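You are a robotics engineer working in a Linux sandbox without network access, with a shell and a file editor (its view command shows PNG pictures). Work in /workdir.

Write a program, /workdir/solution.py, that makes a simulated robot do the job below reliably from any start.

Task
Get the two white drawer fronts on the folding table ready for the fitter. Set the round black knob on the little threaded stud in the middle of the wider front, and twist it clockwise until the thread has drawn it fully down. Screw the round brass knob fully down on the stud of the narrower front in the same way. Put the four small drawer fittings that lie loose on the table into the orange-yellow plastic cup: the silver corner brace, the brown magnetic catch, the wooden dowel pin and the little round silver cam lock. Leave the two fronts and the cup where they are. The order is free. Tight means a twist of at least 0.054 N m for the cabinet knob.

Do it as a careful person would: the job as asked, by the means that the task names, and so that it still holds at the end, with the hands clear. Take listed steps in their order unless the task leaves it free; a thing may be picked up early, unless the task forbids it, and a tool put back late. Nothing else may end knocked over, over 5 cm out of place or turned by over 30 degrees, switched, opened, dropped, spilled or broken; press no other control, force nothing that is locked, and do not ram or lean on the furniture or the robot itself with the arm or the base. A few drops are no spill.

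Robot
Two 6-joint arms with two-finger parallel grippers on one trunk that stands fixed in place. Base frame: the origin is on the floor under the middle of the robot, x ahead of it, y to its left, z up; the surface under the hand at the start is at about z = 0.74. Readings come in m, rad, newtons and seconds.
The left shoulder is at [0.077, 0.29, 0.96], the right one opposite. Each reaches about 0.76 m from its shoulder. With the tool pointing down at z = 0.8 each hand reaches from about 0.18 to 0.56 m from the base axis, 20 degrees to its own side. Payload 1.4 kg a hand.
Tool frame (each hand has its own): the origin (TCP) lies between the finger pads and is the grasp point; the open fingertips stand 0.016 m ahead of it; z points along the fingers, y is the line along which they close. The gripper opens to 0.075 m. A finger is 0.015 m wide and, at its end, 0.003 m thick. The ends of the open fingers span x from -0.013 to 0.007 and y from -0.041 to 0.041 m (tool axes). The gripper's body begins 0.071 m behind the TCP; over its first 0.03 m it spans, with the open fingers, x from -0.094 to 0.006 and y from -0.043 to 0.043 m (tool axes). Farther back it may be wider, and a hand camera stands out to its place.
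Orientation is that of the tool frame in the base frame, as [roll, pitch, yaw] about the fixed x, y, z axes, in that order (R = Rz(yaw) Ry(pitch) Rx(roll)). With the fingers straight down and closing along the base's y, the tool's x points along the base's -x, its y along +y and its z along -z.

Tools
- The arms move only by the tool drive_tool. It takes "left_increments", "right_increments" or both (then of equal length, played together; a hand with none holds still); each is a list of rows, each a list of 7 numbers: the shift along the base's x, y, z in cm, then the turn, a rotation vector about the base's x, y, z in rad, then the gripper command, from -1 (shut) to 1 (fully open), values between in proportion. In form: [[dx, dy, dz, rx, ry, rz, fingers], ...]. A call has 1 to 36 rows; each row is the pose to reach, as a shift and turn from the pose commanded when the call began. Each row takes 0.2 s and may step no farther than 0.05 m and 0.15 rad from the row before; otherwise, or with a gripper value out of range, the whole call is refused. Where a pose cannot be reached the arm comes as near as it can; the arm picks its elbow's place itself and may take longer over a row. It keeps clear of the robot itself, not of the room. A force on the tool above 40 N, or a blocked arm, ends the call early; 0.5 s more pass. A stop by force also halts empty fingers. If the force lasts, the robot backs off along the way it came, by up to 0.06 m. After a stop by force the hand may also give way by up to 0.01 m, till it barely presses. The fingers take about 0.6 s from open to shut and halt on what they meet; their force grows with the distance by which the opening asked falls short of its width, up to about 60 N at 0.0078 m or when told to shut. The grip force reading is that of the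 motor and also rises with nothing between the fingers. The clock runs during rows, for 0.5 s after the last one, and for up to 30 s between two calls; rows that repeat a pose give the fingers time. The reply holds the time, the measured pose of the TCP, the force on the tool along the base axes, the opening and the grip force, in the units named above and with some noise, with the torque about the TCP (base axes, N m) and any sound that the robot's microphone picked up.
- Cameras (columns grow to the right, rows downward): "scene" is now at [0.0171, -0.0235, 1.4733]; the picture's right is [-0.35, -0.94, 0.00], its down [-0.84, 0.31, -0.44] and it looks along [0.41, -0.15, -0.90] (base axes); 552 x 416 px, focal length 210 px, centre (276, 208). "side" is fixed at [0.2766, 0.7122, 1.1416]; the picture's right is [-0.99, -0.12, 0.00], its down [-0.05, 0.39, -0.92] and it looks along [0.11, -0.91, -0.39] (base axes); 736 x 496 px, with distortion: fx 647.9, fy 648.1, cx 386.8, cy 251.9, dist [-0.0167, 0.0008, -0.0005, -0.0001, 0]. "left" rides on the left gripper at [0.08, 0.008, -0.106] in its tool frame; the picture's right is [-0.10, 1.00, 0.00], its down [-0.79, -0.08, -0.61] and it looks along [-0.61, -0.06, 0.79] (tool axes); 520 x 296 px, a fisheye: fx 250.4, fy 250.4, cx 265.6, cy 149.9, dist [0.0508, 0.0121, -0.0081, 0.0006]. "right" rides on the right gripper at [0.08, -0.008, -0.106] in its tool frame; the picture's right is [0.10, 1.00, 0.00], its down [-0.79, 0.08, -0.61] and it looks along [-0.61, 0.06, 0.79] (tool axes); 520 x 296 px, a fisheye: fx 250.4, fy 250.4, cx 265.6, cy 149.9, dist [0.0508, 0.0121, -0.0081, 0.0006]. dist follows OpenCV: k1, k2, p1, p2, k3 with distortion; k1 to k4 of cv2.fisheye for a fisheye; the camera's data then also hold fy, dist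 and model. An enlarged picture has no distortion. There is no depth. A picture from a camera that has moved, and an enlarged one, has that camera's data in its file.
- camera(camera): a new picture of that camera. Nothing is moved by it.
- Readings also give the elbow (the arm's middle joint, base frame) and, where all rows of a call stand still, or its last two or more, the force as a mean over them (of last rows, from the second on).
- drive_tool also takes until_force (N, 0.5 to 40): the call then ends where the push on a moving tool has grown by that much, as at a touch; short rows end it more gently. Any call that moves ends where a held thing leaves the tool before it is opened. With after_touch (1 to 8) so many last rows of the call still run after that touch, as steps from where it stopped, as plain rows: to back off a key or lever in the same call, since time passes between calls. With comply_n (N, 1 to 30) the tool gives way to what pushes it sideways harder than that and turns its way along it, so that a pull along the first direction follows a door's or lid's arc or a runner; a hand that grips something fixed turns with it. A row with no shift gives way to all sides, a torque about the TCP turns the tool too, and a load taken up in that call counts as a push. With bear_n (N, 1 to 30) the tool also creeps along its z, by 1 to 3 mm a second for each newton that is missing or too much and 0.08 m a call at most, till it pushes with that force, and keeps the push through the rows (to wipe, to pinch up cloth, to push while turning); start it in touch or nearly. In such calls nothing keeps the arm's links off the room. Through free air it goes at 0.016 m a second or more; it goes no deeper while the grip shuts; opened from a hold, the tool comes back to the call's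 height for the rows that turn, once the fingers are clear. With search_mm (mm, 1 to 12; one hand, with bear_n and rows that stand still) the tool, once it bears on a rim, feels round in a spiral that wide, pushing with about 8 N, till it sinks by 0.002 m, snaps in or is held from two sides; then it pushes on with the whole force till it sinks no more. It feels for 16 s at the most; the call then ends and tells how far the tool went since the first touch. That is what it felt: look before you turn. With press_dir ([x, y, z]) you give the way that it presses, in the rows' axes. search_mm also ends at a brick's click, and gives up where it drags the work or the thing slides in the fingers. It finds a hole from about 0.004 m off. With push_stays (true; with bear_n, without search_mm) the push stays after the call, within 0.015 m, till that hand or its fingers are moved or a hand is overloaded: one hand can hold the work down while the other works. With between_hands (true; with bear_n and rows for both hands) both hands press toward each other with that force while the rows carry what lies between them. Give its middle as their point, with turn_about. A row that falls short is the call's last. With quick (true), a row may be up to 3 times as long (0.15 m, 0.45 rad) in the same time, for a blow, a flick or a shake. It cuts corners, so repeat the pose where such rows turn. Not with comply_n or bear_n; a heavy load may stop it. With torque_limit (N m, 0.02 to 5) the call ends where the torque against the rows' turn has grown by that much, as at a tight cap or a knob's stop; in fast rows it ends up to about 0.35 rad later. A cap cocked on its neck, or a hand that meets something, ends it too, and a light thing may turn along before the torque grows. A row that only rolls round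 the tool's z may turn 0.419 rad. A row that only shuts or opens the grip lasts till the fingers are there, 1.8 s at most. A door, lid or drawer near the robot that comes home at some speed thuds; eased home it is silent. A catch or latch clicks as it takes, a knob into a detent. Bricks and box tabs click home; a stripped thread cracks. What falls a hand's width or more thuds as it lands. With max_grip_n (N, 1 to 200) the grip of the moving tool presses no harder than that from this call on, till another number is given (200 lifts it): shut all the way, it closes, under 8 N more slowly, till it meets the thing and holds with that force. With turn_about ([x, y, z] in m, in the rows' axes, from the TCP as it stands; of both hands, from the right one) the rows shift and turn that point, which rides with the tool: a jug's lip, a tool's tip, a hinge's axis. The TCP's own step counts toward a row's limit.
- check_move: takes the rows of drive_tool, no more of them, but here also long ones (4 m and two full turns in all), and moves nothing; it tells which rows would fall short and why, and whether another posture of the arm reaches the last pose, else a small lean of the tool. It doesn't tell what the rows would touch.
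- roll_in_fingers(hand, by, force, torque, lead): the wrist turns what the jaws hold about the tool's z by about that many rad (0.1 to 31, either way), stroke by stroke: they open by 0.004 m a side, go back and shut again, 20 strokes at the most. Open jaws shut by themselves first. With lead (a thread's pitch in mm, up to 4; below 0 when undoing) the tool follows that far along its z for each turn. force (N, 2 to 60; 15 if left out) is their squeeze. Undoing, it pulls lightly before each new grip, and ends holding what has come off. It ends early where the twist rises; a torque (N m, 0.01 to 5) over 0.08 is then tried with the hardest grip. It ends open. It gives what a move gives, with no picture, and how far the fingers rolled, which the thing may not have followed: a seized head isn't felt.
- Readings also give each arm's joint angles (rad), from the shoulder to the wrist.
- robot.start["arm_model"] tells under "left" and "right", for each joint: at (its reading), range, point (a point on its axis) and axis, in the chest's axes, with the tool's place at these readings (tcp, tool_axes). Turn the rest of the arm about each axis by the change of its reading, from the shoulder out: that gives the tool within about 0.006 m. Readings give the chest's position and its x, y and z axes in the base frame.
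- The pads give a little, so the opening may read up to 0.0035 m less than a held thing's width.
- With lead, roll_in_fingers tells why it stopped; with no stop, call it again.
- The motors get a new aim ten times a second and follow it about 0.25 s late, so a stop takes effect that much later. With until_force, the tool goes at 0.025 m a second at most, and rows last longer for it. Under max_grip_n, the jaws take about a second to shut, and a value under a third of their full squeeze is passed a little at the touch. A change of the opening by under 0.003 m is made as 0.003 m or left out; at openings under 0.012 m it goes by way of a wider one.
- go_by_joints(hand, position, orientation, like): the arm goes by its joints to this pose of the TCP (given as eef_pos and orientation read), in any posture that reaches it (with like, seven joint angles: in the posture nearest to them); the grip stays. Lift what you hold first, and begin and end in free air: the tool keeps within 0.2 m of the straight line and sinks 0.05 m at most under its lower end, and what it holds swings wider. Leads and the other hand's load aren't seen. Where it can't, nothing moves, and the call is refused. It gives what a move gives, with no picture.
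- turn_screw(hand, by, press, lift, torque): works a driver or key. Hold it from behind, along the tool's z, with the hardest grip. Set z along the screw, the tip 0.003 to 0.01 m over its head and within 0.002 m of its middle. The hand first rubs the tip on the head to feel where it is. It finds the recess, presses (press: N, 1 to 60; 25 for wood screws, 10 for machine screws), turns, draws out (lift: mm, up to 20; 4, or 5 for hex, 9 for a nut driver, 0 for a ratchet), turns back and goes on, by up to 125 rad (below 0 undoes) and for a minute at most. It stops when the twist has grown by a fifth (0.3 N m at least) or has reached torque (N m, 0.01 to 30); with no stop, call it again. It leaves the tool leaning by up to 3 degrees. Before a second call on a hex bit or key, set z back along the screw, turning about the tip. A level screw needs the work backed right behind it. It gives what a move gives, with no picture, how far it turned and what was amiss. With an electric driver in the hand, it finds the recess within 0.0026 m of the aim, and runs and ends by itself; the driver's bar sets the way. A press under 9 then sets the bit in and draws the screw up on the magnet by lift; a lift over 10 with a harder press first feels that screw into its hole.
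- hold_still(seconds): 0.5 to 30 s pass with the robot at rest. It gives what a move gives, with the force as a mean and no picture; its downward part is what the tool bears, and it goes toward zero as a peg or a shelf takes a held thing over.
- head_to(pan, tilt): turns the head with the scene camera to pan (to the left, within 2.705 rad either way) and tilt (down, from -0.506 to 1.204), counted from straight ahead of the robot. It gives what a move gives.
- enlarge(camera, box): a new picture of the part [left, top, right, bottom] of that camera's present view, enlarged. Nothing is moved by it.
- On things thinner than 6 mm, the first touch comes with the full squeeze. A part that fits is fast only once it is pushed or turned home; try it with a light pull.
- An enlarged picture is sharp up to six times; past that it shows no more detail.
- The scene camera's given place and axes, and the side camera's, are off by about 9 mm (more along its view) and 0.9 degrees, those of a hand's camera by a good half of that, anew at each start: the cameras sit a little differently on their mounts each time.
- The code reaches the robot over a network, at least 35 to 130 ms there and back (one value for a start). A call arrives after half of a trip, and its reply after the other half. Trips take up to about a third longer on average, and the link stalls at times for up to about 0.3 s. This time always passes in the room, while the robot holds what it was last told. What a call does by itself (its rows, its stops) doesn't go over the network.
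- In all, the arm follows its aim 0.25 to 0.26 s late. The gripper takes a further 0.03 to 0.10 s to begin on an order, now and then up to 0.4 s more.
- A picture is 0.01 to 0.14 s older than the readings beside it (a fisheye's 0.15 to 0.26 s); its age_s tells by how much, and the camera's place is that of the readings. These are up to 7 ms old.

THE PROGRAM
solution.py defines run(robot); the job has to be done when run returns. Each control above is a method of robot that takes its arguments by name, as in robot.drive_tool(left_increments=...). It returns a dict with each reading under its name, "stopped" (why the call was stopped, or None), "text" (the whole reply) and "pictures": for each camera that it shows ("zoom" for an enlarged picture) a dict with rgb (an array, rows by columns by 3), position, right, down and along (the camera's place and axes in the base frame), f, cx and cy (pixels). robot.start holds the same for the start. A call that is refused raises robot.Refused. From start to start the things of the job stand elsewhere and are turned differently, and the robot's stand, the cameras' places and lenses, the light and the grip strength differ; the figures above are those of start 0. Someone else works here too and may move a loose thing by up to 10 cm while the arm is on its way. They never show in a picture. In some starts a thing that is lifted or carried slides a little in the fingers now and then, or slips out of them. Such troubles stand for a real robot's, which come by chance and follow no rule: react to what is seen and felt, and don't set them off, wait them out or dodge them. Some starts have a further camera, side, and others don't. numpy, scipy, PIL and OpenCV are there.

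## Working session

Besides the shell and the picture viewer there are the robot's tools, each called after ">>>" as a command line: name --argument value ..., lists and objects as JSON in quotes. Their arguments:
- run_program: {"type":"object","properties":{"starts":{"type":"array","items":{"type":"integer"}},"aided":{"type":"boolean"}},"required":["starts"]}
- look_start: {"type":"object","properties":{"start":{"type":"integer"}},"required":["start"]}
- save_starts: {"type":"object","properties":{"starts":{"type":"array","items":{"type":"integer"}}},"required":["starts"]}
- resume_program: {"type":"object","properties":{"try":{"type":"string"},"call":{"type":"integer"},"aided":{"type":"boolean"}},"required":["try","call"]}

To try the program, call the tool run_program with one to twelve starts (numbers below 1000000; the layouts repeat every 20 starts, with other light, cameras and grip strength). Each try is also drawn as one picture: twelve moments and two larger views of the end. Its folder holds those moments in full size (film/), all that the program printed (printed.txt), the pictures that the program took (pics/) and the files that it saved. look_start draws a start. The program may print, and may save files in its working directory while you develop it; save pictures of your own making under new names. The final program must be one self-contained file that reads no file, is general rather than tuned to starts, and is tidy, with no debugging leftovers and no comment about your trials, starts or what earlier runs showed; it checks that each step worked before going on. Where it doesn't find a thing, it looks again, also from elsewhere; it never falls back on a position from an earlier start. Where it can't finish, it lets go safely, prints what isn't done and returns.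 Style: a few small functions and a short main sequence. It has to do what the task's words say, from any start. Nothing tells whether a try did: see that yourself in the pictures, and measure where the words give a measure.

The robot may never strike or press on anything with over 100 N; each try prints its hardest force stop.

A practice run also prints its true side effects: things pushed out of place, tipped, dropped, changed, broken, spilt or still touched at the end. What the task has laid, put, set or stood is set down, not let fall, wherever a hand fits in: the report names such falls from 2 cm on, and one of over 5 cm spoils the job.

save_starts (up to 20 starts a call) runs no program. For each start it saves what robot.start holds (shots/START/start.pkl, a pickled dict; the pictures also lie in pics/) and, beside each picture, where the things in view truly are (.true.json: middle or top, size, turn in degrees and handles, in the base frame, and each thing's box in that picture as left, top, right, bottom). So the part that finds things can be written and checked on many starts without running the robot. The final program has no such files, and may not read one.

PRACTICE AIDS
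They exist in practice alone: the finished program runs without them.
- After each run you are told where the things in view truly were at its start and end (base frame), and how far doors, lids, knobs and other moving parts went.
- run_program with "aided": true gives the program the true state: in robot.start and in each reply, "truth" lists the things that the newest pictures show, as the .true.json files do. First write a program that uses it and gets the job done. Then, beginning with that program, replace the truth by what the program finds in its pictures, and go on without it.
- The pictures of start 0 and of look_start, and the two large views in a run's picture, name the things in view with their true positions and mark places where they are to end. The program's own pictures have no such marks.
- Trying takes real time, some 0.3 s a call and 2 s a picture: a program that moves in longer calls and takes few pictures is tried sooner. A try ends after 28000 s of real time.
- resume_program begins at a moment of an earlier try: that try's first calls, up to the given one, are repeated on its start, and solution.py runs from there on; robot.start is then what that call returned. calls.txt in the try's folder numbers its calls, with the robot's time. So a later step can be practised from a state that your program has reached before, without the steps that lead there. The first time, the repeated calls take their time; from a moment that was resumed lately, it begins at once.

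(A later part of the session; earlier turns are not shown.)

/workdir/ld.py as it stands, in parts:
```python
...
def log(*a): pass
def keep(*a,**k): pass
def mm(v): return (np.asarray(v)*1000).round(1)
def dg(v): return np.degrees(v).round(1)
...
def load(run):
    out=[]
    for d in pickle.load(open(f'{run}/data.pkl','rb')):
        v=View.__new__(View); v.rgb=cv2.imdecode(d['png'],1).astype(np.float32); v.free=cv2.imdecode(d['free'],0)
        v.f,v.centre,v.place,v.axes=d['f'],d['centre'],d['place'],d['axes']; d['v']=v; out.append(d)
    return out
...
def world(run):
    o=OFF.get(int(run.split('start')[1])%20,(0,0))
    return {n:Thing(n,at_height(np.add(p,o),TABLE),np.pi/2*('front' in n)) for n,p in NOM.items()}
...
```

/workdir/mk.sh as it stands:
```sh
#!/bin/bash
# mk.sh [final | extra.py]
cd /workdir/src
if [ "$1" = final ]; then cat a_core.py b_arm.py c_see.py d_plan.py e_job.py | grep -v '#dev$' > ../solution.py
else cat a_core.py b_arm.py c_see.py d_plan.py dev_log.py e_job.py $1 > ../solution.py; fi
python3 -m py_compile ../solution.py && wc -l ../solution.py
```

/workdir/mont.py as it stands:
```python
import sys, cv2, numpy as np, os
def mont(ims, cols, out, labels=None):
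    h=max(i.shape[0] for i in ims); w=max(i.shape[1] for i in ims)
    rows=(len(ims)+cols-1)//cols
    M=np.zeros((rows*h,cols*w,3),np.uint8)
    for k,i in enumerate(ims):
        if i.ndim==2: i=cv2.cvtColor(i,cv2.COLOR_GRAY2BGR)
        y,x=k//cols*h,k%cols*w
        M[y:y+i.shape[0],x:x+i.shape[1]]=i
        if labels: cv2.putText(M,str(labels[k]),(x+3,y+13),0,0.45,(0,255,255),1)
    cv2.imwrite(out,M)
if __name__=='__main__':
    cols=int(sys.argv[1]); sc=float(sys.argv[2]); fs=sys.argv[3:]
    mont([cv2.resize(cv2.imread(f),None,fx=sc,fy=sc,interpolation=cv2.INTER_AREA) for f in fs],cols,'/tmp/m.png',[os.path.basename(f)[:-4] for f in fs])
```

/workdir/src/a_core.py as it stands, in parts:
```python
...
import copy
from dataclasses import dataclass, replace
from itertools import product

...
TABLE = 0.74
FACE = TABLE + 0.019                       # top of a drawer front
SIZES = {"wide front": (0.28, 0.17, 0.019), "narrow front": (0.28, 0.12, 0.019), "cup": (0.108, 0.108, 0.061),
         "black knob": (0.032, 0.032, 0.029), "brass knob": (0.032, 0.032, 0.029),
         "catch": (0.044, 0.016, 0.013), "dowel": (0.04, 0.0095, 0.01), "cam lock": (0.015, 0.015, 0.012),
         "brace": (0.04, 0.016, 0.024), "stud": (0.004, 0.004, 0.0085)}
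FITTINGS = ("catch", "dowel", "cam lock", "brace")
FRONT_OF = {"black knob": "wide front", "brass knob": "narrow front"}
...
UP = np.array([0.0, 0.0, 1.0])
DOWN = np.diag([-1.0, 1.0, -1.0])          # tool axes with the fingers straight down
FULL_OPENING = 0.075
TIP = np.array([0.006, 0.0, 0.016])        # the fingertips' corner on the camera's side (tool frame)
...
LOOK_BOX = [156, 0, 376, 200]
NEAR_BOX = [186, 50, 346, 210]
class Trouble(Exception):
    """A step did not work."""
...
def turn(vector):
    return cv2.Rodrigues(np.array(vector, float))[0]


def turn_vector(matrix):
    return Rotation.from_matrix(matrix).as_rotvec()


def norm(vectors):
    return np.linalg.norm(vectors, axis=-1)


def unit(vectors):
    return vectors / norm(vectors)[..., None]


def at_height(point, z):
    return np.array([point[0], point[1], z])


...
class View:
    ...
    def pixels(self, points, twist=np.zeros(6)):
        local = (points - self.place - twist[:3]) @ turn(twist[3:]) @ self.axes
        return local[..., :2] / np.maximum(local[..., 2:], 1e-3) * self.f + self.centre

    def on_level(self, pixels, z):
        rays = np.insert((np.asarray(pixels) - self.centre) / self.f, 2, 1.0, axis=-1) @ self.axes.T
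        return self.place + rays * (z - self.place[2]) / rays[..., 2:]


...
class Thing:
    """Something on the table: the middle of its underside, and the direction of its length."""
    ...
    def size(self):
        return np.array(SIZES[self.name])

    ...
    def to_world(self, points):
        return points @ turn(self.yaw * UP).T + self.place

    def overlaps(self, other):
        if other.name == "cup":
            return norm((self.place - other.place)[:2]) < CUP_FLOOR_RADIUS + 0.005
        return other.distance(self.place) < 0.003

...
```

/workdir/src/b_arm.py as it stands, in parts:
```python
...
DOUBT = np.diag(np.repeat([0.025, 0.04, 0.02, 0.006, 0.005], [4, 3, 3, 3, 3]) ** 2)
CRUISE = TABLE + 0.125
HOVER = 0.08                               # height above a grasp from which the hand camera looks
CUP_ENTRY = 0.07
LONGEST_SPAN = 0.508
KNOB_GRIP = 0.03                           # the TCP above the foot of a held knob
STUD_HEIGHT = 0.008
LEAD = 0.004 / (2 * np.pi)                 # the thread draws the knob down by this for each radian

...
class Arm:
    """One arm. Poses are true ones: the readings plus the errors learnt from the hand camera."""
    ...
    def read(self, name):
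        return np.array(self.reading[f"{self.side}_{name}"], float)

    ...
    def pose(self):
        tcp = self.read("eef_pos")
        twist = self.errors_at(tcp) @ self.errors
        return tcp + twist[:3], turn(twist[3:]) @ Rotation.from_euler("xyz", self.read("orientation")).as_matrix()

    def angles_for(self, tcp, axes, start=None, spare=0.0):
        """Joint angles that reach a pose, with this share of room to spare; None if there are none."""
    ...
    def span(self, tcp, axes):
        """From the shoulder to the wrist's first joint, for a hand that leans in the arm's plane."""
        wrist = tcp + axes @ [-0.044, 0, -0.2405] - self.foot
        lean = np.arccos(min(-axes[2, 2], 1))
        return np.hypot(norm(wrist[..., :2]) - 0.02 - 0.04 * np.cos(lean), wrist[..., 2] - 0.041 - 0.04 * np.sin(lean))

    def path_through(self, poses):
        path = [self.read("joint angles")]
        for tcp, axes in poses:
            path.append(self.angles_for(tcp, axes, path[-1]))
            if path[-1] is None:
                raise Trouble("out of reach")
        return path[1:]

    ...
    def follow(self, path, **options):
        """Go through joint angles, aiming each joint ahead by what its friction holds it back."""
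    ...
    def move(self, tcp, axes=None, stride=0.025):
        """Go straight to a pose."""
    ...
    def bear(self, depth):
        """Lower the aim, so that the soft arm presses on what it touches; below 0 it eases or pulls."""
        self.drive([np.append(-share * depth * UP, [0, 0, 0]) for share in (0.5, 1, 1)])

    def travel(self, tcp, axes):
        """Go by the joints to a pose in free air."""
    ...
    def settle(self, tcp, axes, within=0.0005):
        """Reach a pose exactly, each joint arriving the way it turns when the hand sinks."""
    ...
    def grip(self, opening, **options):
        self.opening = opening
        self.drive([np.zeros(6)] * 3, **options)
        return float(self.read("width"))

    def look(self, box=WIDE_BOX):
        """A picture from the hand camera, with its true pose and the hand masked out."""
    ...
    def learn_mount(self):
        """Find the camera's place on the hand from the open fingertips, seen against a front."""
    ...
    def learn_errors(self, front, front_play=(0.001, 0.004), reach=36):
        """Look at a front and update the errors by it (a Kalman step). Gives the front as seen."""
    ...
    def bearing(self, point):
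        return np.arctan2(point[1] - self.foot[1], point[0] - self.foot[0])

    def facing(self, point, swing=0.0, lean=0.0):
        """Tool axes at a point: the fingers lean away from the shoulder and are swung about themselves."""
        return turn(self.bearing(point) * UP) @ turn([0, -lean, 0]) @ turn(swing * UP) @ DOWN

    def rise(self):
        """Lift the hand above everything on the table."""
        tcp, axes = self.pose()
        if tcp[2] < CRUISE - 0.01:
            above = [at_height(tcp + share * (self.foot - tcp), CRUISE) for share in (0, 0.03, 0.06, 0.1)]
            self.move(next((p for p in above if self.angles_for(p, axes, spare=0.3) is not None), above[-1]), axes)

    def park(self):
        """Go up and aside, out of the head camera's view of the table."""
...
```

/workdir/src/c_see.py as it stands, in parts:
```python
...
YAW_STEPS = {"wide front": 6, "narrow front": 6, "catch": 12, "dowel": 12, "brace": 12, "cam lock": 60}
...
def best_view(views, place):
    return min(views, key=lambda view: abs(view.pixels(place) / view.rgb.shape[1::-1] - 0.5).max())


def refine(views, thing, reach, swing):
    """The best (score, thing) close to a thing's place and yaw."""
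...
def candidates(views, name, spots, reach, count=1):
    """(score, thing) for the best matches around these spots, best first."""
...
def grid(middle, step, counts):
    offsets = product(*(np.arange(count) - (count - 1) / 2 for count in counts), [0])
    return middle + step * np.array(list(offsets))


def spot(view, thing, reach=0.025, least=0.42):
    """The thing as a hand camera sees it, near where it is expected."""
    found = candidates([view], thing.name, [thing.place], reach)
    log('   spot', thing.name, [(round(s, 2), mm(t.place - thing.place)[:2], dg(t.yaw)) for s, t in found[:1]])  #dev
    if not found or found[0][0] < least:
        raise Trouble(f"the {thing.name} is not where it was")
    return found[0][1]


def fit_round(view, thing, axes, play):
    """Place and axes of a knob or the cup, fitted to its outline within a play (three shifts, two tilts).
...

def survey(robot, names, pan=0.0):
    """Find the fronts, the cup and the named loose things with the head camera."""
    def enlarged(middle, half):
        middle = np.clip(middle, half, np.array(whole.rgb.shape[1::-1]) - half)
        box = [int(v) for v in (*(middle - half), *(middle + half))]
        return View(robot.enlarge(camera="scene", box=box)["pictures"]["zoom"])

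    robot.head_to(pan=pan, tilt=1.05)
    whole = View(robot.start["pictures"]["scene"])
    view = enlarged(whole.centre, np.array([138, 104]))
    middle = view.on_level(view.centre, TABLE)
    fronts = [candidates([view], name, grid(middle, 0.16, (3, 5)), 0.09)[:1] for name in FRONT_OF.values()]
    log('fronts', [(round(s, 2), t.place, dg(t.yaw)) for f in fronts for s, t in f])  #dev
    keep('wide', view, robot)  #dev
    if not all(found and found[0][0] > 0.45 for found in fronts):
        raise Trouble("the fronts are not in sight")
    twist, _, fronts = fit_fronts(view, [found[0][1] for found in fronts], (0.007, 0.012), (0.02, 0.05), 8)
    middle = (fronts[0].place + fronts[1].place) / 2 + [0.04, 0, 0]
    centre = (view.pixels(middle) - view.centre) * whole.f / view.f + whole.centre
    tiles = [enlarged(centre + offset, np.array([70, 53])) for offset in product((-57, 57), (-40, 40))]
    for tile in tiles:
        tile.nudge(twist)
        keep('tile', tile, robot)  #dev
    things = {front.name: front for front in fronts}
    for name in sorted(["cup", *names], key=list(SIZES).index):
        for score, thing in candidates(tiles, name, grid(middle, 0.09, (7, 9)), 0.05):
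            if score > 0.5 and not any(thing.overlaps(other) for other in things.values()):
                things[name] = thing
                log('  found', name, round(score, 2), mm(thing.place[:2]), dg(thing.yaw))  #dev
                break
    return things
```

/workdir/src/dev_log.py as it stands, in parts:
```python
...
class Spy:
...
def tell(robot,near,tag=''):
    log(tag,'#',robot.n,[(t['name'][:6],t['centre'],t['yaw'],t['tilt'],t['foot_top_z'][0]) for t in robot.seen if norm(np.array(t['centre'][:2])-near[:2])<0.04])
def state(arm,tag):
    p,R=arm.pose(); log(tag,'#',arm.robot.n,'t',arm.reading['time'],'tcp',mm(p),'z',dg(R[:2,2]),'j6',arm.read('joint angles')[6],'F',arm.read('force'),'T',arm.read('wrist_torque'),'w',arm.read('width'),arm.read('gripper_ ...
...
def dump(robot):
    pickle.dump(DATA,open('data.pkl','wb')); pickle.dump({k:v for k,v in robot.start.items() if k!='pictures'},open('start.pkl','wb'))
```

```bash
cd /workdir; cat > src/d_plan.py <<'E'
# ---------------------------------------------------------------- choosing poses

@dataclass
class Grasp:
    """A pose of an arm's TCP at a thing, the thing's width between the fingers and their opening round it."""
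    arm: Arm
    tcp: np.ndarray
    axes: np.ndarray
    width: float
    opening: float


@lru_cache
def hand_points(opening):
    """Points on the fingers, the gripper's body and, as the last twelve, the camera (tool frame)."""
    back, share, outer, side = np.array(list(product(np.linspace(0, 0.087, 13), np.linspace(0, 1, 6),
                                                     (0, 1), (-1, 1)))).T
    width = np.interp(back, [0, 0.05, 0.07, 0.087], [0.015, 0.05, 0.072, 0.1])
    thickness = np.interp(back, [0, 0.028, 0.065], [0.003, 0.008, 0.0235])
    fingers = np.column_stack([0.007 - share * width, side * (opening / 2 + outer * thickness), 0.016 - back])
    body = list(product(np.linspace(-0.094, 0.006, 6), np.linspace(-0.045, 0.045, 7), (-0.073, -0.1)))
    camera = np.array(list(product((-0.016, 0.016), (-0.024, 0, 0.024), (-0.03, 0)))) @ turn([0, -0.66, 0]).T
    return np.vstack([fingers, body, camera + [0.08, 0, -0.106]])


def clearance(points, things):
    """The least distance from points of the hand to the things, or from its camera to the table."""
    return np.min([points[..., -12:, 2].min(-1) - TABLE, *(thing.distance(points).min(-1) for thing in things)], 0)


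def cheapest(choices, things, height, outward=0.0):
    """Of these (cost, grasp) pairs, the best one that is in reach from a height above and clear of the things."""
    best, least = None, np.inf
    for cost, grasp in sorted(choices, key=lambda choice: choice[0]):
        if cost >= least:
            break
        arm = grasp.arm
        tcps = grasp.tcp + outward * unit(at_height(grasp.tcp - arm.foot, 0)) + np.outer([0, height], UP)
        if arm.span(tcps, grasp.axes).max() < LONGEST_SPAN + 0.005:
            descent = grasp.tcp + np.outer([0, 0.02, 0.04], UP)
            room = clearance(descent[:, None] + hand_points(grasp.opening) @ grasp.axes.T, things).min()
            cost += 150 * max(0.009 - room, 0)
            if cost < least and all(arm.angles_for(tcp, grasp.axes, spare=0.5) is not None for tcp in tcps):
                best, least = grasp, cost
    if best is None:
        raise Trouble("out of reach")
    return best


def fitting_grasps(arm, part):
    """(cost, grasp) for the ways to take a fitting, with the fingertips on what it lies on."""
    length, breadth, _ = part.size
    if length == breadth:
        ways = [(abs(swing) / 5, arm.bearing(part.place) + swing, breadth) for swing in np.linspace(-1.6, 1.6, 9)]
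    else:
        ways = [(2 * abs(skew), part.yaw + flip + skew, breadth) for flip in (0, np.pi) for skew in (0, -0.25, 0.25)]
        ways += [(0.6, part.yaw + quarter, length) for quarter in (-np.pi / 2, np.pi / 2)]
    for (cost, yaw, width), lean, roll, room in product(ways, np.radians(np.arange(0, 51, 5)), (0, -0.2, 0.2),
                                                        (0.026, 0.014)):
        target = part.to_world(np.array([-0.012 if part.name == "brace" and width == breadth else 0, 0, 0]))
        axes = turn(yaw * UP) @ turn([roll, 0, 0]) @ turn([0, -lean, 0]) @ DOWN
        tip = [0.006 * np.sin(lean) - 0.007 * np.cos(lean), 0, abs(roll) * (width + room + 0.006) / 2]
        yield (cost + lean + 2 * abs(roll) + 20 * (0.026 - room),
               Grasp(arm, target + turn(yaw * UP) @ tip - axes @ TIP, axes, width, width + room))


def knob_grasps(arm, knob):
    """(cost, grasp) for the ways to take a standing knob by its head, on the tool's axis."""
    for swing, room in product(np.linspace(-1.6, 1.6, 9), (0.028, 0.014)):
        yield (abs(swing) / 3 + 20 * (0.028 - room),
               Grasp(arm, knob.place + KNOB_GRIP * UP, arm.facing(knob.place, swing), knob.size[1], knob.size[1] + room))


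def plan_grasp(arms, thing, goal, things):
    """The best grasp of a thing that is to be carried to a goal."""
    grasps, easy_reach = (fitting_grasps, 0.62) if thing.name in FITTINGS else (knob_grasps, 0.44)
    choices = []
    for arm in arms:
        far = 2 * norm(thing.place - arm.foot) + 10 * max(norm((goal - arm.foot)[:2]) - easy_reach, 0)
        choices += [(cost + far, grasp) for cost, grasp in grasps(arm, thing)]
    others = [other for other in things.values() if other is not thing and other.distance(thing.place) > 1e-4]
    return cheapest(choices, others, HOVER, 0.008)


def plan_release(grasp, held, cup, fronts):
    """The pose that brings the held points (tool frame) low into the cup, clear of its wall."""
    arm, choices = grasp.arm, []
    hand = np.vstack([held, hand_points(grasp.width + RELEASE_ROOM)])
    spots = np.vstack([grid(np.array([0, 0, z]), 0.007, (9, 9)) for z in (0.008, 0.013, 0.019, 0.03)])
    spots = spots[norm(spots[:, :2]) < 0.03]
    for swing, lean in product(np.linspace(-0.9, 0.9, 7), np.radians(np.arange(8, 61, 4))):
        axes = arm.facing(cup.place, swing, lean)
        points = hand @ axes.T
        tcps = cup.place + spots - at_height(points[:len(held)].mean(0), points[:len(held), 2].min())
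        near = np.maximum(arm.span(tcps, axes), arm.span(tcps + CUP_ENTRY * UP, axes)) < LONGEST_SPAN
        if near.any():
            tcps, lifts = tcps[near], spots[near, 2]
            room = clearance(tcps[:, None] + points, [cup, *fronts])
            costs = 300 * np.maximum(0.008 - room, 0) + 20 * lifts + (lifts > 0.02) + 3 * norm(spots[near, :2])
            choices.append((costs.min() + (lean + abs(swing) / 2) / 3,
                            replace(grasp, tcp=tcps[costs.argmin()], axes=axes)))
    return cheapest(choices, [], CUP_ENTRY)


def swing_range(arm, stud):
    """The widest range of swings, from high to low, that the upright hand can go through on a stud."""
    swings = np.linspace(1.8, -1.8, 19)
    free = [arm.angles_for(stud + 0.04 * UP, arm.facing(stud, swing), spare=1) is not None for swing in swings]
    runs, _ = ndimage.label(free)
    lengths = np.bincount(runs, minlength=2)[1:]
    if lengths.max() < 4:
        raise Trouble("the stud is out of reach")
    return swings[runs == lengths.argmax() + 1][[0, -1]]


E
cat > src/e_job.py <<'E'
# ---------------------------------------------------------------- the steps

def calibrate(arm, fronts):
    """Learn the arm's errors, and the first time the camera's mount, over the nearer front."""
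    front = min(fronts, key=lambda front: norm(front.place - arm.foot))
    middle = at_height(front.place, FACE)
    short = middle + 0.14 * at_height(arm.foot - middle, 0)
    arm.errors, arm.doubt = np.zeros(len(DOUBT)), DOUBT
    arm.grip(FULL_OPENING)
    arm.travel(short + 0.16 * UP, arm.facing(middle, 0, 0.25))
    arm.learn_errors(front)
    if not arm.knows_mount:
        across = front.yaw + np.pi / 2 + np.pi * np.round((arm.bearing(middle) - front.yaw) / np.pi - 0.5)
        axes = turn(across * UP) @ DOWN
        arm.move(middle - axes @ [-0.04, 0, 0.055], axes)
        arm.learn_mount()
        log('mount', arm.side, mm(arm.mount))  #dev
        arm.doubt = DOUBT
    for height, swing, lean in ((0.11, 0.8, 0), (0.11, -0.8, 0), (0.16, 0, 0.45), (0.1, 0, 0)):
        arm.travel(short + height * UP, arm.facing(middle, swing, lean))
        arm.learn_errors(front, reach=24)
    arm.calibrated = True


def touch_down(arm, tcp, axes, deepest):
    """Sink to a pose and on till the hand is held up. Gives how far above the pose that is."""
    for depth in np.arange(0.001, deepest, 0.003):
        arm.move(tcp - depth * UP, axes, stride=0.003)
        height = arm.pose()[0][2] - tcp[2]
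        state(arm, f'  down {mm(depth)} {mm(height)}')  #dev
        if height + depth > 0.0017:
            arm.bear(0.002 - height - depth)
            return height
    raise Trouble("the hand has touched nothing")


def holds(grasp):
    return -0.005 < grasp.arm.read("width") - grasp.width < 0.004


def check_held(grasp):
    if not holds(grasp):
        raise Trouble("it is not in the fingers")


def close_on(grasp):
    grasp.arm.grip(0, max_grip_n=GRIP_FORCE)
    state(grasp.arm, '  gripped')  #dev
    check_held(grasp)
    grasp.arm.load = grasp


def let_go(arm, room):
    arm.load = None
    arm.grip(min(arm.read("width") + room, FULL_OPENING))


def pick_fitting(grasp, part):
    """Take a fitting. Gives its corners in the tool frame."""
    arm = grasp.arm
    held = (part.to_world(np.array(list(product((-0.5, 0.5), (-0.5, 0.5), (0, 1)))) * part.size)
            - grasp.tcp) @ grasp.axes
    arm.grip(grasp.opening)
    for height, go in ((HOVER, arm.travel), (0.03, arm.move)):
        go(grasp.tcp + height * UP, grasp.axes)
        view = arm.look(LOOK_BOX)
        keep(part.name, view, arm.robot)  #dev
        seen = spot(view, part)
        grasp.tcp, part = grasp.tcp + seen.place - part.place, seen
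    arm.settle(grasp.tcp + 0.014 * UP, grasp.axes, within=0.0015)
    height = touch_down(arm, grasp.tcp, grasp.axes, 0.014)
    if height > 0.01:
        raise Trouble("the fingertips do not get down beside it")
    sight = part.place + part.size * UP / 2 - view.place
    grasp.tcp = grasp.tcp + sight * height / sight[2]
    log('  touch', mm(height), 'lean', dg(np.arccos(-grasp.axes[2, 2])), 'off', mm(grasp.tcp - arm.pose()[0]))  #dev
    keep('touch', view, arm.robot, height=height, q=arm.read('joint angles'))  #dev
    if norm(grasp.tcp - arm.pose()[0]) > 0.0035:
        arm.move(grasp.tcp + 0.008 * UP, grasp.axes)
        touch_down(arm, grasp.tcp, grasp.axes, 0.008)
    close_on(grasp)
    arm.rise()
    check_held(grasp)
    return held


def put_in_cup(job, name):
    grasp = job.grasp_for(name, "cup")
    arm, cup = grasp.arm, job.things["cup"]
    held = pick_fitting(grasp, job.things[name])
    release = plan_release(grasp, held, cup, job.fronts)
    arm.travel(at_height(release.tcp + 0.06 * unit(arm.foot - release.tcp), CRUISE), release.axes)
    view = arm.look()
    keep('cup', view, arm.robot)  #dev
    place, _ = fit_round(view, spot(view, cup, 0.04, 0.35), np.eye(3), (0.01, 0.01, 0.006, 0.01, 0.01))
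    release = plan_release(grasp, held, Thing("cup", place), job.fronts)
    log('  release lean', dg(np.arccos(-release.axes[2, 2])), 'low', mm((release.tcp + held @ release.axes.T)[:, 2].min() - place[2]), 'cup', mm(place), mm(cup.place), 'room', mm(clearance(release.tcp + hand_points(grasp.width + RELEASE_ROOM) @ release.axes.T, [Thing('cup', place)])))  #dev
    for height in (CUP_ENTRY, 0.035, 0):
        check_held(grasp)
        arm.move(release.tcp + height * UP, release.axes, stride=0.012)
        state(arm, f'  in cup {mm(arm.pose()[0] - release.tcp)}')  #dev
        if arm.pose()[0][2] > release.tcp[2] + height + 0.02:
            raise Trouble("the hand does not get into the cup")
    check_held(grasp)
    arm.look(); tell(arm.robot, place, '  ')  #dev
    let_go(arm, RELEASE_ROOM)
    arm.move(release.tcp + CUP_ENTRY * UP, release.axes)
    arm.rise()


def see_knob(arm, knob, reach=0.006):
    """The foot of a standing knob just under the hand."""
    view = arm.look(NEAR_BOX)
    keep(knob.name, view, arm.robot)  #dev
    return fit_round(view, spot(view, knob, reach), np.eye(3), (0.005, 0.005, 0.004, 0.008, 0.008))[0]


def pick_knob(grasp, knob):
    arm = grasp.arm
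    arm.grip(grasp.opening)
    arm.travel(grasp.tcp + HOVER * UP, grasp.axes)
    knob = spot(arm.look(LOOK_BOX), knob)
    arm.move(knob.place + 0.05 * UP, grasp.axes)
    knob.place = see_knob(arm, knob)
    arm.settle(knob.place + KNOB_GRIP * UP, grasp.axes)
    grasp.tcp = see_knob(arm, knob) + KNOB_GRIP * UP
    if norm(grasp.tcp - arm.pose()[0]) > 0.001:
        arm.settle(grasp.tcp, grasp.axes)
    close_on(grasp)
    arm.move(grasp.tcp + HOVER * UP, grasp.axes)
    check_held(grasp)


def twist(arm, pivot, angle, lead=LEAD, step=0.08, **options):
    """Turn the hand about an upright axis, clockwise if the angle is above 0. Gives how far it has turned."""
    tcp, axes = arm.pose()
    angles = angle * np.append(np.linspace(0, 1, int(abs(angle) / step) + 2)[1:], 1)
    arm.follow(arm.path_through([(pivot + turn(-a * UP) @ (tcp - pivot) - a * lead * UP, turn(-a * UP) @ axes)
                                 for a in angles]), **options)
    short = turn_vector(arm.pose()[1] @ axes.T @ turn(angle * UP))[2]
    return (angle - short + np.pi / 2 * np.sign(angle)) % (2 * np.pi * np.sign(angle)) - np.pi / 2 * np.sign(angle)


def aim_at_stud(grasp, name, front, swing):
    """Bring the held knob upright just over the stud. Gives the TCP and axes that stand it on the stud."""
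    arm = grasp.arm
    stud = at_height(arm.learn_errors(front, LOOSE).place, FACE)
    axes = arm.facing(stud, swing)
    arm.settle(stud + 0.062 * UP, axes, within=0.001)
    view = arm.look(NEAR_BOX)
    keep('stud', view, arm.robot, pose=arm.pose())  #dev
    tell(arm.robot, stud, f'  stud {mm(stud)}')  #dev
    check_held(grasp)
    stud = spot(view, Thing("stud", stud), 0.004, 0.3).place
    tcp, now = arm.pose()
    knob = spot(view, Thing(name, tcp + now @ [0, 0, KNOB_GRIP]), 0.007, 0.3)
    foot, upright = fit_round(view, knob, now @ DOWN, (0.004, 0.002, 0.004, 0.015, 0.1))
    log('  in hand', mm((foot - tcp) @ now), dg((now.T @ upright)[:2, 2]), 'tcp', mm(tcp))  #dev
    righting = turn(np.cross(upright[:, 2], UP))
    tcp, axes = stud + STUD_HEIGHT * UP + righting @ (tcp - foot), righting @ now
    arm.settle(tcp + 0.005 * UP, axes, within=0.0004)
    arm.look(NEAR_BOX); tell(arm.robot, stud, '  over')  #dev
    return stud, tcp, axes


def thread_holds(arm):
    """Try the pressed knob with a light pull."""
    before = arm.pose()[0][2]
    arm.bear(-PRESS - 0.009)
    log('  pull', mm(arm.pose()[0][2] - before)); state(arm, '  pulled')  #dev
    if arm.pose()[0][2] - before > 0.0045:
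        return False
    arm.bear(0.009)
    return True


def set_on_stud(job, grasp, name, swings):
    """Stand the held knob on its stud and turn it till the thread holds."""
    arm, front = grasp.arm, job.things[FRONT_OF[name]]
    above, first = at_height(front.place, FACE + 0.075), swings[0] - 0.1
    for _ in range(4):
        arm.travel(above, arm.facing(above, first))
        stud, tcp, axes = aim_at_stud(grasp, name, front, first)
        touch_down(arm, tcp, axes, 0.006)
        check_held(grasp)
        arm.bear(PRESS)
        arm.load, job.to_turn[name] = None, STUD_HEIGHT / LEAD
        arm.look(NEAR_BOX); tell(arm.robot, stud, '  pressed'); state(arm, '  pressed')  #dev
        job.to_turn[name] -= twist(arm, stud, first - swings[1] - 0.1)
        arm.look(NEAR_BOX); tell(arm.robot, stud, '  turned'); state(arm, '  turned')  #dev
        if thread_holds(arm):
            return
        arm.load = grasp
        del job.to_turn[name]
        arm.move(at_height(arm.pose()[0], above[2]))
        check_held(grasp)
    raise Trouble("the thread does not take")


def grip_again(arm, name, front, swing):
    """Take the knob on its stud with the hand swung back. Gives the front, the knob's foot and the gap under it."""
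    tcp, axes = arm.pose()
    back = arm.facing(tcp).T @ axes
    twist(arm, tcp, np.arctan2(-back[1, 0], back[0, 0]) - swing - 1e-6, lead=0, step=0.12)
    front = arm.learn_errors(front, LOOSE)
    foot = see_knob(arm, Thing(name, at_height(front.place, FACE + STUD_HEIGHT / 2)), 0.008)
    gap = foot[2] - front.place[2] - front.size[2]
    tell(arm.robot, foot, f'  gap {mm(gap)} foot {mm(foot)} front {mm(front.place)} {dg(front.yaw)}')  #dev
    if norm((foot - front.place)[:2]) > 0.006:
        raise Trouble("the knob is not on its stud")
    grasp = Grasp(arm, foot + KNOB_GRIP * UP, arm.facing(foot, swing), SIZES[name][1], KNOB_OPENING)
    arm.settle(grasp.tcp, grasp.axes, within=0.0007)
    arm.grip(0, max_grip_n=GRIP_FORCE)
    check_held(grasp)
    return Thing(front.name, at_height(front.place, TABLE), front.yaw), foot, gap


def tighten(arm, front, foot, room):
    """Turn in small steps till the front begins to turn along: that takes about three times the twist asked.

    Gives whether it did, and how far the hand has turned."""
    before, turned = arm.learn_errors(front, LOOSE).yaw, 0.0
    for _ in range(int(room / FINE_TURN)):
        turned += twist(arm, foot, FINE_TURN)
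        along = before - arm.learn_errors(front, LOOSE).yaw
        tell(arm.robot, foot, f'    fine {turned:.2f} along {dg(along)} T {arm.read("wrist_torque")} F {arm.read("force")}')  #dev
        if along > 0.022 or arm.read("wrist_torque")[2] > MOST_TORQUE:
            return True, turned
    return False, turned


def run_down(job, arm, name, swings):
    """Turn the knob on its stud, stroke by stroke, till it is seated and tight."""
    front, stroke = job.things[FRONT_OF[name]], swings[0] - swings[1] - 0.05
    for _ in range(int(18 / stroke) + 2):
        arm.grip(KNOB_OPENING)
        front, foot, gap = grip_again(arm, name, front, swings[0])
        to_turn = np.clip(job.to_turn[name], gap / LEAD - 1.5, gap / LEAD + 1.5)
        log('  to turn', job.to_turn[name], to_turn)  #dev
        arm.bear(PRESS)
        turned = twist(arm, foot, min(stroke, to_turn - 0.15), torque_limit=0.05) if to_turn > 0.25 else 0
        state(arm, f'  stroke {turned:.2f}')  #dev
        tight = False
        if turned < stroke - 0.1 and to_turn - turned < 1.5:
            tight, more = tighten(arm, front, foot, min(stroke - turned, 1.0))
            turned += more
        job.to_turn[name] = to_turn - turned
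        arm.bear(-PRESS)
        if tight:
            arm.grip(KNOB_OPENING)
            front = arm.learn_errors(front, LOOSE)
            gap = see_knob(arm, Thing(name, at_height(front.place, FACE)))[2] - front.place[2] - front.size[2]
            tell(arm.robot, foot, f'  final gap {mm(gap)}')  #dev
            if gap < 0.0018:
                return
    raise Trouble("the knob does not get tight")


def screw_on(job, name):
    stud = at_height(job.things[FRONT_OF[name]].place, FACE)
    if name in job.to_turn:
        arm = job.ready(min(job.arms, key=lambda arm: norm(stud - arm.foot)))
        swings = swing_range(arm, stud)
        arm.grip(KNOB_OPENING)
        for height, go in ((0.1, arm.travel), (0.055, arm.move)):
            go(stud + height * UP, arm.facing(stud, swings[0]))
    else:
        grasp = job.grasp_for(name, FRONT_OF[name])
        arm, swings = grasp.arm, swing_range(grasp.arm, stud)
        log('  swings', swings)  #dev
        pick_knob(grasp, job.things[name])
        set_on_stud(job, grasp, name, swings)
    run_down(job, arm, name, swings)
    arm.rise()


def withdraw(arm):
    """Put back what the hand still holds, open it and take it out of the way."""
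    grasp = arm.load
    with suppress(Trouble, arm.robot.Refused):
        if grasp and holds(grasp):
            arm.rise()
            arm.travel(grasp.tcp + HOVER * UP, grasp.axes)
            arm.move(grasp.tcp + 0.025 * UP, grasp.axes)
            touch_down(arm, grasp.tcp, grasp.axes, 0.01)
    with suppress(Trouble, arm.robot.Refused):
        let_go(arm, 0.016)
        arm.park()
    arm.calibrated = False


class Job:
    """What is known of the table, and what is left to do."""

    def __init__(self, robot):
        self.robot, self.arms = robot, [Arm(robot, "left"), Arm(robot, "right")]
        self.to_do = [*FITTINGS, *FRONT_OF]
        self.things, self.fronts = {}, []
        self.decoys = {}                   # for each name, what only looks a little like it
        self.to_turn = {}                  # for each knob on its stud, how far it should still turn

    def ready(self, arm):
        """Get the other arm out of the way, and this one calibrated."""
        for other in self.arms:
            if other is not arm:
                other.park()
        if not arm.calibrated:
            calibrate(arm, self.fronts)
        return arm

    def grasp_for(self, name, goal):
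        grasp = plan_grasp(self.arms, self.things[name], self.things[goal].place, self.things)
        log('  grasp', grasp.arm.side, mm(grasp.tcp), 'z', dg(grasp.axes[:2, 2]), 'y', dg(grasp.axes[:, 1]), mm(grasp.opening))  #dev
        self.ready(grasp.arm)
        return grasp

    def search(self, views, name, spots):
        """Add a loose thing to the known ones, if these views show it."""
        found = [(score, resting(best_view(views, thing.place), thing, self.fronts))
                 for score, thing in candidates(views, name, spots, 0.05, 8)]
        found = [(score, thing) for score, thing in found if not any(map(thing.overlaps, self.things.values()))]
        decoys = self.decoys.setdefault(name, [thing for _, thing in found if not thing.overlaps(found[0][1])])
        log('  found', name, [(round(s, 2), *mm(t.place).round().tolist(), dg(t.yaw).item(), any(map(t.overlaps, decoys))) for s, t in found[:3]])  #dev
        for score, thing in found:
            if score > (0.5 if name in (*self.to_do, "cup") else 0.62) and not any(map(thing.overlaps, decoys)):
                self.things[name] = thing
                return

    def survey(self, pan):
        """Find what is on the table, with the head camera and for what that misses with a hand's."""
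        for arm in self.arms:
            arm.park()
        self.fronts, tiles, middle = head_views(self.robot, pan)
        self.things = {front.name: front for front in self.fronts}
        self.things.update({name: Thing(name, at_height(self.things[FRONT_OF[name]].place, FACE))
                            for name in self.to_turn})
        for name in ("cup", *FRONT_OF, *FITTINGS):
            if name not in self.things:
                self.search(tiles, name, grid(middle, 0.09, (7, 9)))
        if "cup" not in self.things:
            raise Trouble("the cup is not in sight")
        self.to_do += [name for name in FITTINGS if name in self.things and name not in self.to_do]

    def look_closer(self):
        """Look for what is missing from above each front and from both sides of the cup."""
        for arm, thing in product(self.arms, (self.things["cup"], *self.fronts)):
            missing = [name for name in self.to_do if name not in self.things]
            towards = unit(at_height(thing.place - arm.foot, 0))
            distance = norm((thing.place - arm.foot)[:2])
            if missing and (thing.name == "cup" or distance < 0.5):
                self.ready(arm).travel(at_height(arm.foot + min(distance, 0.52) * towards, TABLE + 0.17),
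                                       arm.facing(thing.place, 0, max(distance - 0.3, 0) * 1.7))
                view = arm.look()
                keep('closer', view, arm.robot)  #dev
                for name in missing:
                    self.search([view], name, grid(thing.place, 0.09, (5, 5)))


def run(robot):
    robot = Spy(robot); t0 = time.time()  #dev
    job = Job(robot)
    for pan in (0, 0, 0.15, -0.15, 0, 0.25, -0.25, 0)[:3]:
        name = "survey"
        try:
            job.survey(pan)
            if not job.to_do:
                break
            if not set(job.to_do) & set(job.things):
                job.look_closer()
            for name in [name for name in job.to_do if name in job.things]:
                log('==', name, robot.n, round(time.time() - t0), max(a.reading['time'] for a in job.arms))  #dev
                job.to_do.remove(name)
                job.to_do.append(name)
                (put_in_cup if name in FITTINGS else screw_on)(job, name)
                job.to_do.remove(name)
                del job.things[name]
        except (Trouble, robot.Refused) as trouble:
            print(f"{name}: {trouble}")
            log('TROUBLE', name, trouble, robot.n)  #dev
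            for arm in job.arms:
                withdraw(arm)
        finally:  #dev
            dump(robot)  #dev
    for arm in job.arms:
        withdraw(arm)
    print(f"Not done: {', '.join(job.to_do)}." if job.to_do else "Done.")
    log('END', job.to_do, round(time.time() - t0))  #dev
E
python3 - <<'E'
p='/workdir/src/c_see.py'; s=open(p).read()
def rep(a,b,cnt=1):
    global s
    assert a in s,a
    s=s.replace(a,b)
rep('''    found = candidates([view], thing.name, [thing.place], reach)
    log('   spot', thing.name, [(round(s, 2), mm(t.place - thing.place)[:2], dg(t.yaw)) for s, t in found[:1]])  #dev
    if not found or found[0][0] < least:
        raise Trouble(f"the {thing.name} is not where it was")
    return found[0][1]
''','''    score, seen = refine([view], thing, reach, np.radians(YAW_STEPS.get(thing.name, 0)))
    log('   spot', thing.name, round(score, 2), mm(seen.place - thing.place)[:2], dg(seen.yaw))  #dev
    if score < least:
        raise Trouble(f"the {thing.name} is not where it was")
    return seen


def resting(view, thing, fronts):
    """The thing as found on the table or, if it is seen over a front, on that front's face."""
    half = thing.size * UP / 2
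    raised = view.on_level(view.pixels(thing.place + half), FACE + half[2]) - half
    inside = [abs((raised - front.place) @ turn(front.yaw * UP)) < front.size / 2 - 0.006 for front in fronts]
    return replace(thing, place=raised) if any(within[:2].all() for within in inside) else thing
''')
rep('''def survey(robot, names, pan=0.0):
    """Find the fronts, the cup and the named loose things with the head camera."""''','''def head_views(robot, pan):
    """The two fronts as the head camera sees them, sharp views of the table round them, and its middle."""''')
a=s.index("    things = {front.name: front for front in fronts}")
s=s[:a]+"    return fronts, tiles, middle\n\n\n"
rep("0.09)[:1] for name","0.09) for name")
rep("log('fronts', [(round(s, 2), t.place, dg(t.yaw)) for f in fronts for s, t in f])","log('fronts', [(round(s, 2), *mm(t.place).tolist(), dg(t.yaw).item()) for f in fronts for s, t in f])")
open(p,'w').write(s)

p='/workdir/src/a_core.py'; s=open(p).read()
rep("from dataclasses import dataclass, replace\n","from contextlib import suppress\nfrom dataclasses import dataclass, replace\nfrom functools import lru_cache\n")
rep('FITTINGS = ("catch", "dowel", "cam lock", "brace")','FITTINGS = ("dowel", "cam lock", "catch", "brace")')
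rep("return other.distance(self.place) < 0.003","return other.distance(self.place + self.size * UP / 2) < 0.004")
open(p,'w').write(s)

p='/workdir/src/b_arm.py'; s=open(p).read()
rep("STUD_HEIGHT = 0.008\n","""KNOB_OPENING = 0.052
RELEASE_ROOM = 0.01
GRIP_FORCE = 25
PRESS = 0.004                              # lowering the aim by this presses with about 2 N
FINE_TURN = 0.045
MOST_TORQUE = 0.45
LOOSE = (0.015, 0.1)                       # the play (m, rad) of a front that may have been pushed
STUD_HEIGHT = 0.008
""")
open(p,'w').write(s)
E
./mk.sh; cat t_plan.py | head -30
```

```text
1199 ../solution.py
from ld import *
import time,types
r=types.SimpleNamespace(start=pickle.load(open('shots/0/start.pkl','rb'))); arms=[Arm(r,'left'),Arm(r,'right')]
P={'wide front':(.41,-.16),'narrow front':(.4,.14),'cup':(.56,-.01),'catch':(.54,-.13),'brace':(.54,-.2),'dowel':(.53,.11),'cam lock':(.53,.18),'black knob':(.27,-.1),'brass knob':(.27,.08)}
for off in ((0.05,0.05),(.1,.05),(.05,-.1)):
  W={n:Thing(n,at_height(np.add(p,off),TABLE),np.pi/2*('front' in n)) for n,p in P.items()}
  print(swing_range(arms[1],at_height(W['wide front'].place,FACE)),swing_range(arms[0],at_height(W['narrow front'].place,FACE)))
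  for n in FITTINGS:
    t=time.time(); oth=[x for k,x in W.items() if k!=n]
    arm,tcp,A=plan_grasp(arms,W[n],W); c=clearance(tcp+hand_points(W[n].size[1]+GRASP_ROOM)@A.T,oth); t1=time.time()-t
    held=(W[n].to_world(np.array(list(product((-.5,.5),(-.5,.5),(0,1))))*W[n].size)-tcp)@A
    arm.reading=dict(arm.reading); arm.reading[arm.side+'_width']=W[n].size[1]
    p,B=plan_release(arm,held,W['cup'],[W['wide front'],W['narrow front']]); pts=p+np.vstack([held,hand_points(W[n].size[1]+.008)])@B.T
    print(off,n,arm.side,'lean',round(np.degrees(np.arccos(-A[2,2]))),'clr',round(c*1000),'| lean',round(np.degrees(np.arccos(-B[2,2]))),'j3,j6',arm.angles_for(p,B)[[3,6]].round(2),'low',round((pts[:8,2].min()-TABLE)*1000),'clr',round(clearance(pts,[W['cup'],W['wide front'],W['narrow front']])*1000),round(time.time()-t,1))
```

```bash
cd /workdir; python3 - <<'E'
p='/workdir/src/e_job.py'; s=open(p).read()
def rep(a,b,cnt=1):
    global s
    assert a in s,a
    s=s.replace(a,b)
rep("return (angle - short + np.pi / 2 * np.sign(angle)) % (2 * np.pi * np.sign(angle)) - np.pi / 2 * np.sign(angle)","return angle - (short if short > -1 else short + 2 * np.pi)")
rep(" - swing - 1e-6,"," - swing,")
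open(p,'w').write(s)
E
./mk.sh; cat > t_plan.py <<'E'
from ld import *
import time,types
r=types.SimpleNamespace(start=pickle.load(open('shots/0/start.pkl','rb'))); arms=[Arm(r,'left'),Arm(r,'right')]
def show(W,n):
    t=time.time(); oth=[x for k,x in W.items() if k!=n]
    try:
        g=plan_grasp(arms,W[n],W['cup' if n in FITTINGS else FRONT_OF[n]].place,W); c=clearance(g.tcp+hand_points(g.opening)@g.axes.T,oth)
        s=f"{n:10} {g.arm.side:5} lean {np.degrees(np.arccos(-g.axes[2,2])):.0f} y {g.axes[:,1].round(2)} open {g.opening*1000:.0f} clr {c*1000:.0f}"
        if n in FITTINGS:
            held=(W[n].to_world(np.array(list(product((-.5,.5),(-.5,.5),(0,1))))*W[n].size)-g.tcp)@g.axes
            p=plan_release(g,held,W['cup'],[W['wide front'],W['narrow front']]); pts=p.tcp+np.vstack([held,hand_points(g.width+.01)])@p.axes.T
            s+=f" | lean {np.degrees(np.arccos(-p.axes[2,2])):.0f} j3,j6 {g.arm.angles_for(p.tcp,p.axes)[[3,6]].round(2)} low {(pts[:8,2].min()-TABLE)*1000:.0f} clr {clearance(pts,[W['cup'],W['wide front'],W['narrow front']])*1000:.0f}"
        else: s+=f" swings {swing_range(g.arm,at_height(W[FRONT_OF[n]].place,FACE))}"
    except Trouble as e: s=f'{n} {e}'
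    print(s,f'{time.time()-t:.1f}s')
if __name__=='__main__':
  for st in (0,1,11,16):
    W=world(f'start{st}'); print(st)
    for n in (*FITTINGS,*FRONT_OF): show(W,n)
  W=world('start0'); W['dowel'].place=np.array([.553,.065,TABLE]); show(W,'dowel')
E
python3 t_plan.py
```

```text
1199 ../solution.py
0
dowel      left  lean 10 y [0. 1. 0.] open 36 clr 27 | lean 28 j3,j6 [ 0.88 -0.  ] low 8 clr 10 2.6s
cam lock   left  lean 5 y [0.25 0.97 0.  ] open 41 clr 36 | lean 28 j3,j6 [0.75 0.  ] low 8 clr 10 2.6s
catch      right lean 10 y [0. 1. 0.] open 42 clr 24 | lean 24 j3,j6 [ 0.78 -0.  ] low 8 clr 10 2.1s
brace      right lean 5 y [0. 1. 0.] open 42 clr 24 | lean 24 j3,j6 [0.78 0.  ] low 8 clr 8 2.2s
black knob right lean 0 y [-0.69  0.72  0.  ] open 60 clr 20 swings [ 1.8 -1.8] 0.0s
brass knob left  lean 0 y [0.72 0.69 0.  ] open 60 clr 32 swings [ 1.8 -1.8] 0.0s
1
dowel      left  lean 20 y [0. 1. 0.] open 36 clr 30 | lean 32 j3,j6 [0.71 0.  ] low 8 clr 9 1.9s
cam lock   left  lean 15 y [0.13 0.99 0.  ] open 41 clr 39 | lean 36 j3,j6 [0.86 0.  ] low 8 clr 9 1.9s
catch      right lean 30 y [0. 1. 0.] open 42 clr 26 | lean 44 j3,j6 [0.84 0.  ] low 19 clr 7 1.5s
brace      right lean 20 y [0. 1. 0.] open 42 clr 19 | lean 44 j3,j6 [0.68 0.01] low 19 clr 5 1.6s
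black knob right lean 0 y [-0.69  0.72  0.  ] open 60 clr 20 swings [ 1.8 -1.8] 0.0s
brass knob left  lean 0 y [0.55 0.84 0.  ] open 60 clr 35 swings [ 1.8 -1.8] 0.0s
11
dowel      left  lean 30 y [0. 1. 0.] open 36 clr 33 | lean 48 j3,j6 [0.86 0.  ] low 19 clr 8 1.4s
cam lock   left  lean 25 y [0.12 0.99 0.  ] open 41 clr 40 | lean 48 j3,j6 [ 0.78 -0.  ] low 19 clr 7 1.4s
catch      right lean 40 y [0. 1. 0.] open 42 clr 11 | lean 52 j3,j6 [0.73 0.29] low 19 clr 3 1.0s
brace      right lean 30 y [0. 1. 0.] open 42 clr 16 | lean 52 j3,j6 [ 0.67 -0.  ] low 30 clr 6 1.2s
black knob right lean 0 y [-0.63  0.78  0.  ] open 60 clr 21 swings [1.8 0.8] 0.1s
brass knob left  lean 0 y [0.48 0.88 0.  ] open 60 clr 36 swings [ 1.8 -1.8] 0.0s
16
dowel      left  lean 10 y [0. 1. 0.] open 36 clr 27 | lean 36 j3,j6 [0.92 0.  ] low 8 clr 9 1.9s
cam lock   left  lean 5 y [0.46 0.89 0.  ] open 41 clr 34 | lean 36 j3,j6 [0.79 0.  ] low 8 clr 9 1.9s
catch      right lean 0 y [0. 1. 0.] open 42 clr 22 | lean 8 j3,j6 [ 1. -0.] low 8 clr 9 2.4s
brace      right lean 0 y [0. 1. 0.] open 42 clr 25 | lean 8 j3,j6 [ 1.11 -0.  ] low 8 clr 12 2.3s
black knob right lean 0 y [-0.53  0.85  0.  ] open 60 clr 23 swings [ 1.8 -1.8] 0.0s
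brass knob left  lean 0 y [0.89 0.45 0.  ] open 60 clr 31 swings [ 1.8 -1.8] 0.0s
dowel      left  lean 11 y [-0.98  0.   -0.2 ] open 66 clr 15 | lean 32 j3,j6 [ 0.93 -0.  ] low 19 clr 11 2.1s
```

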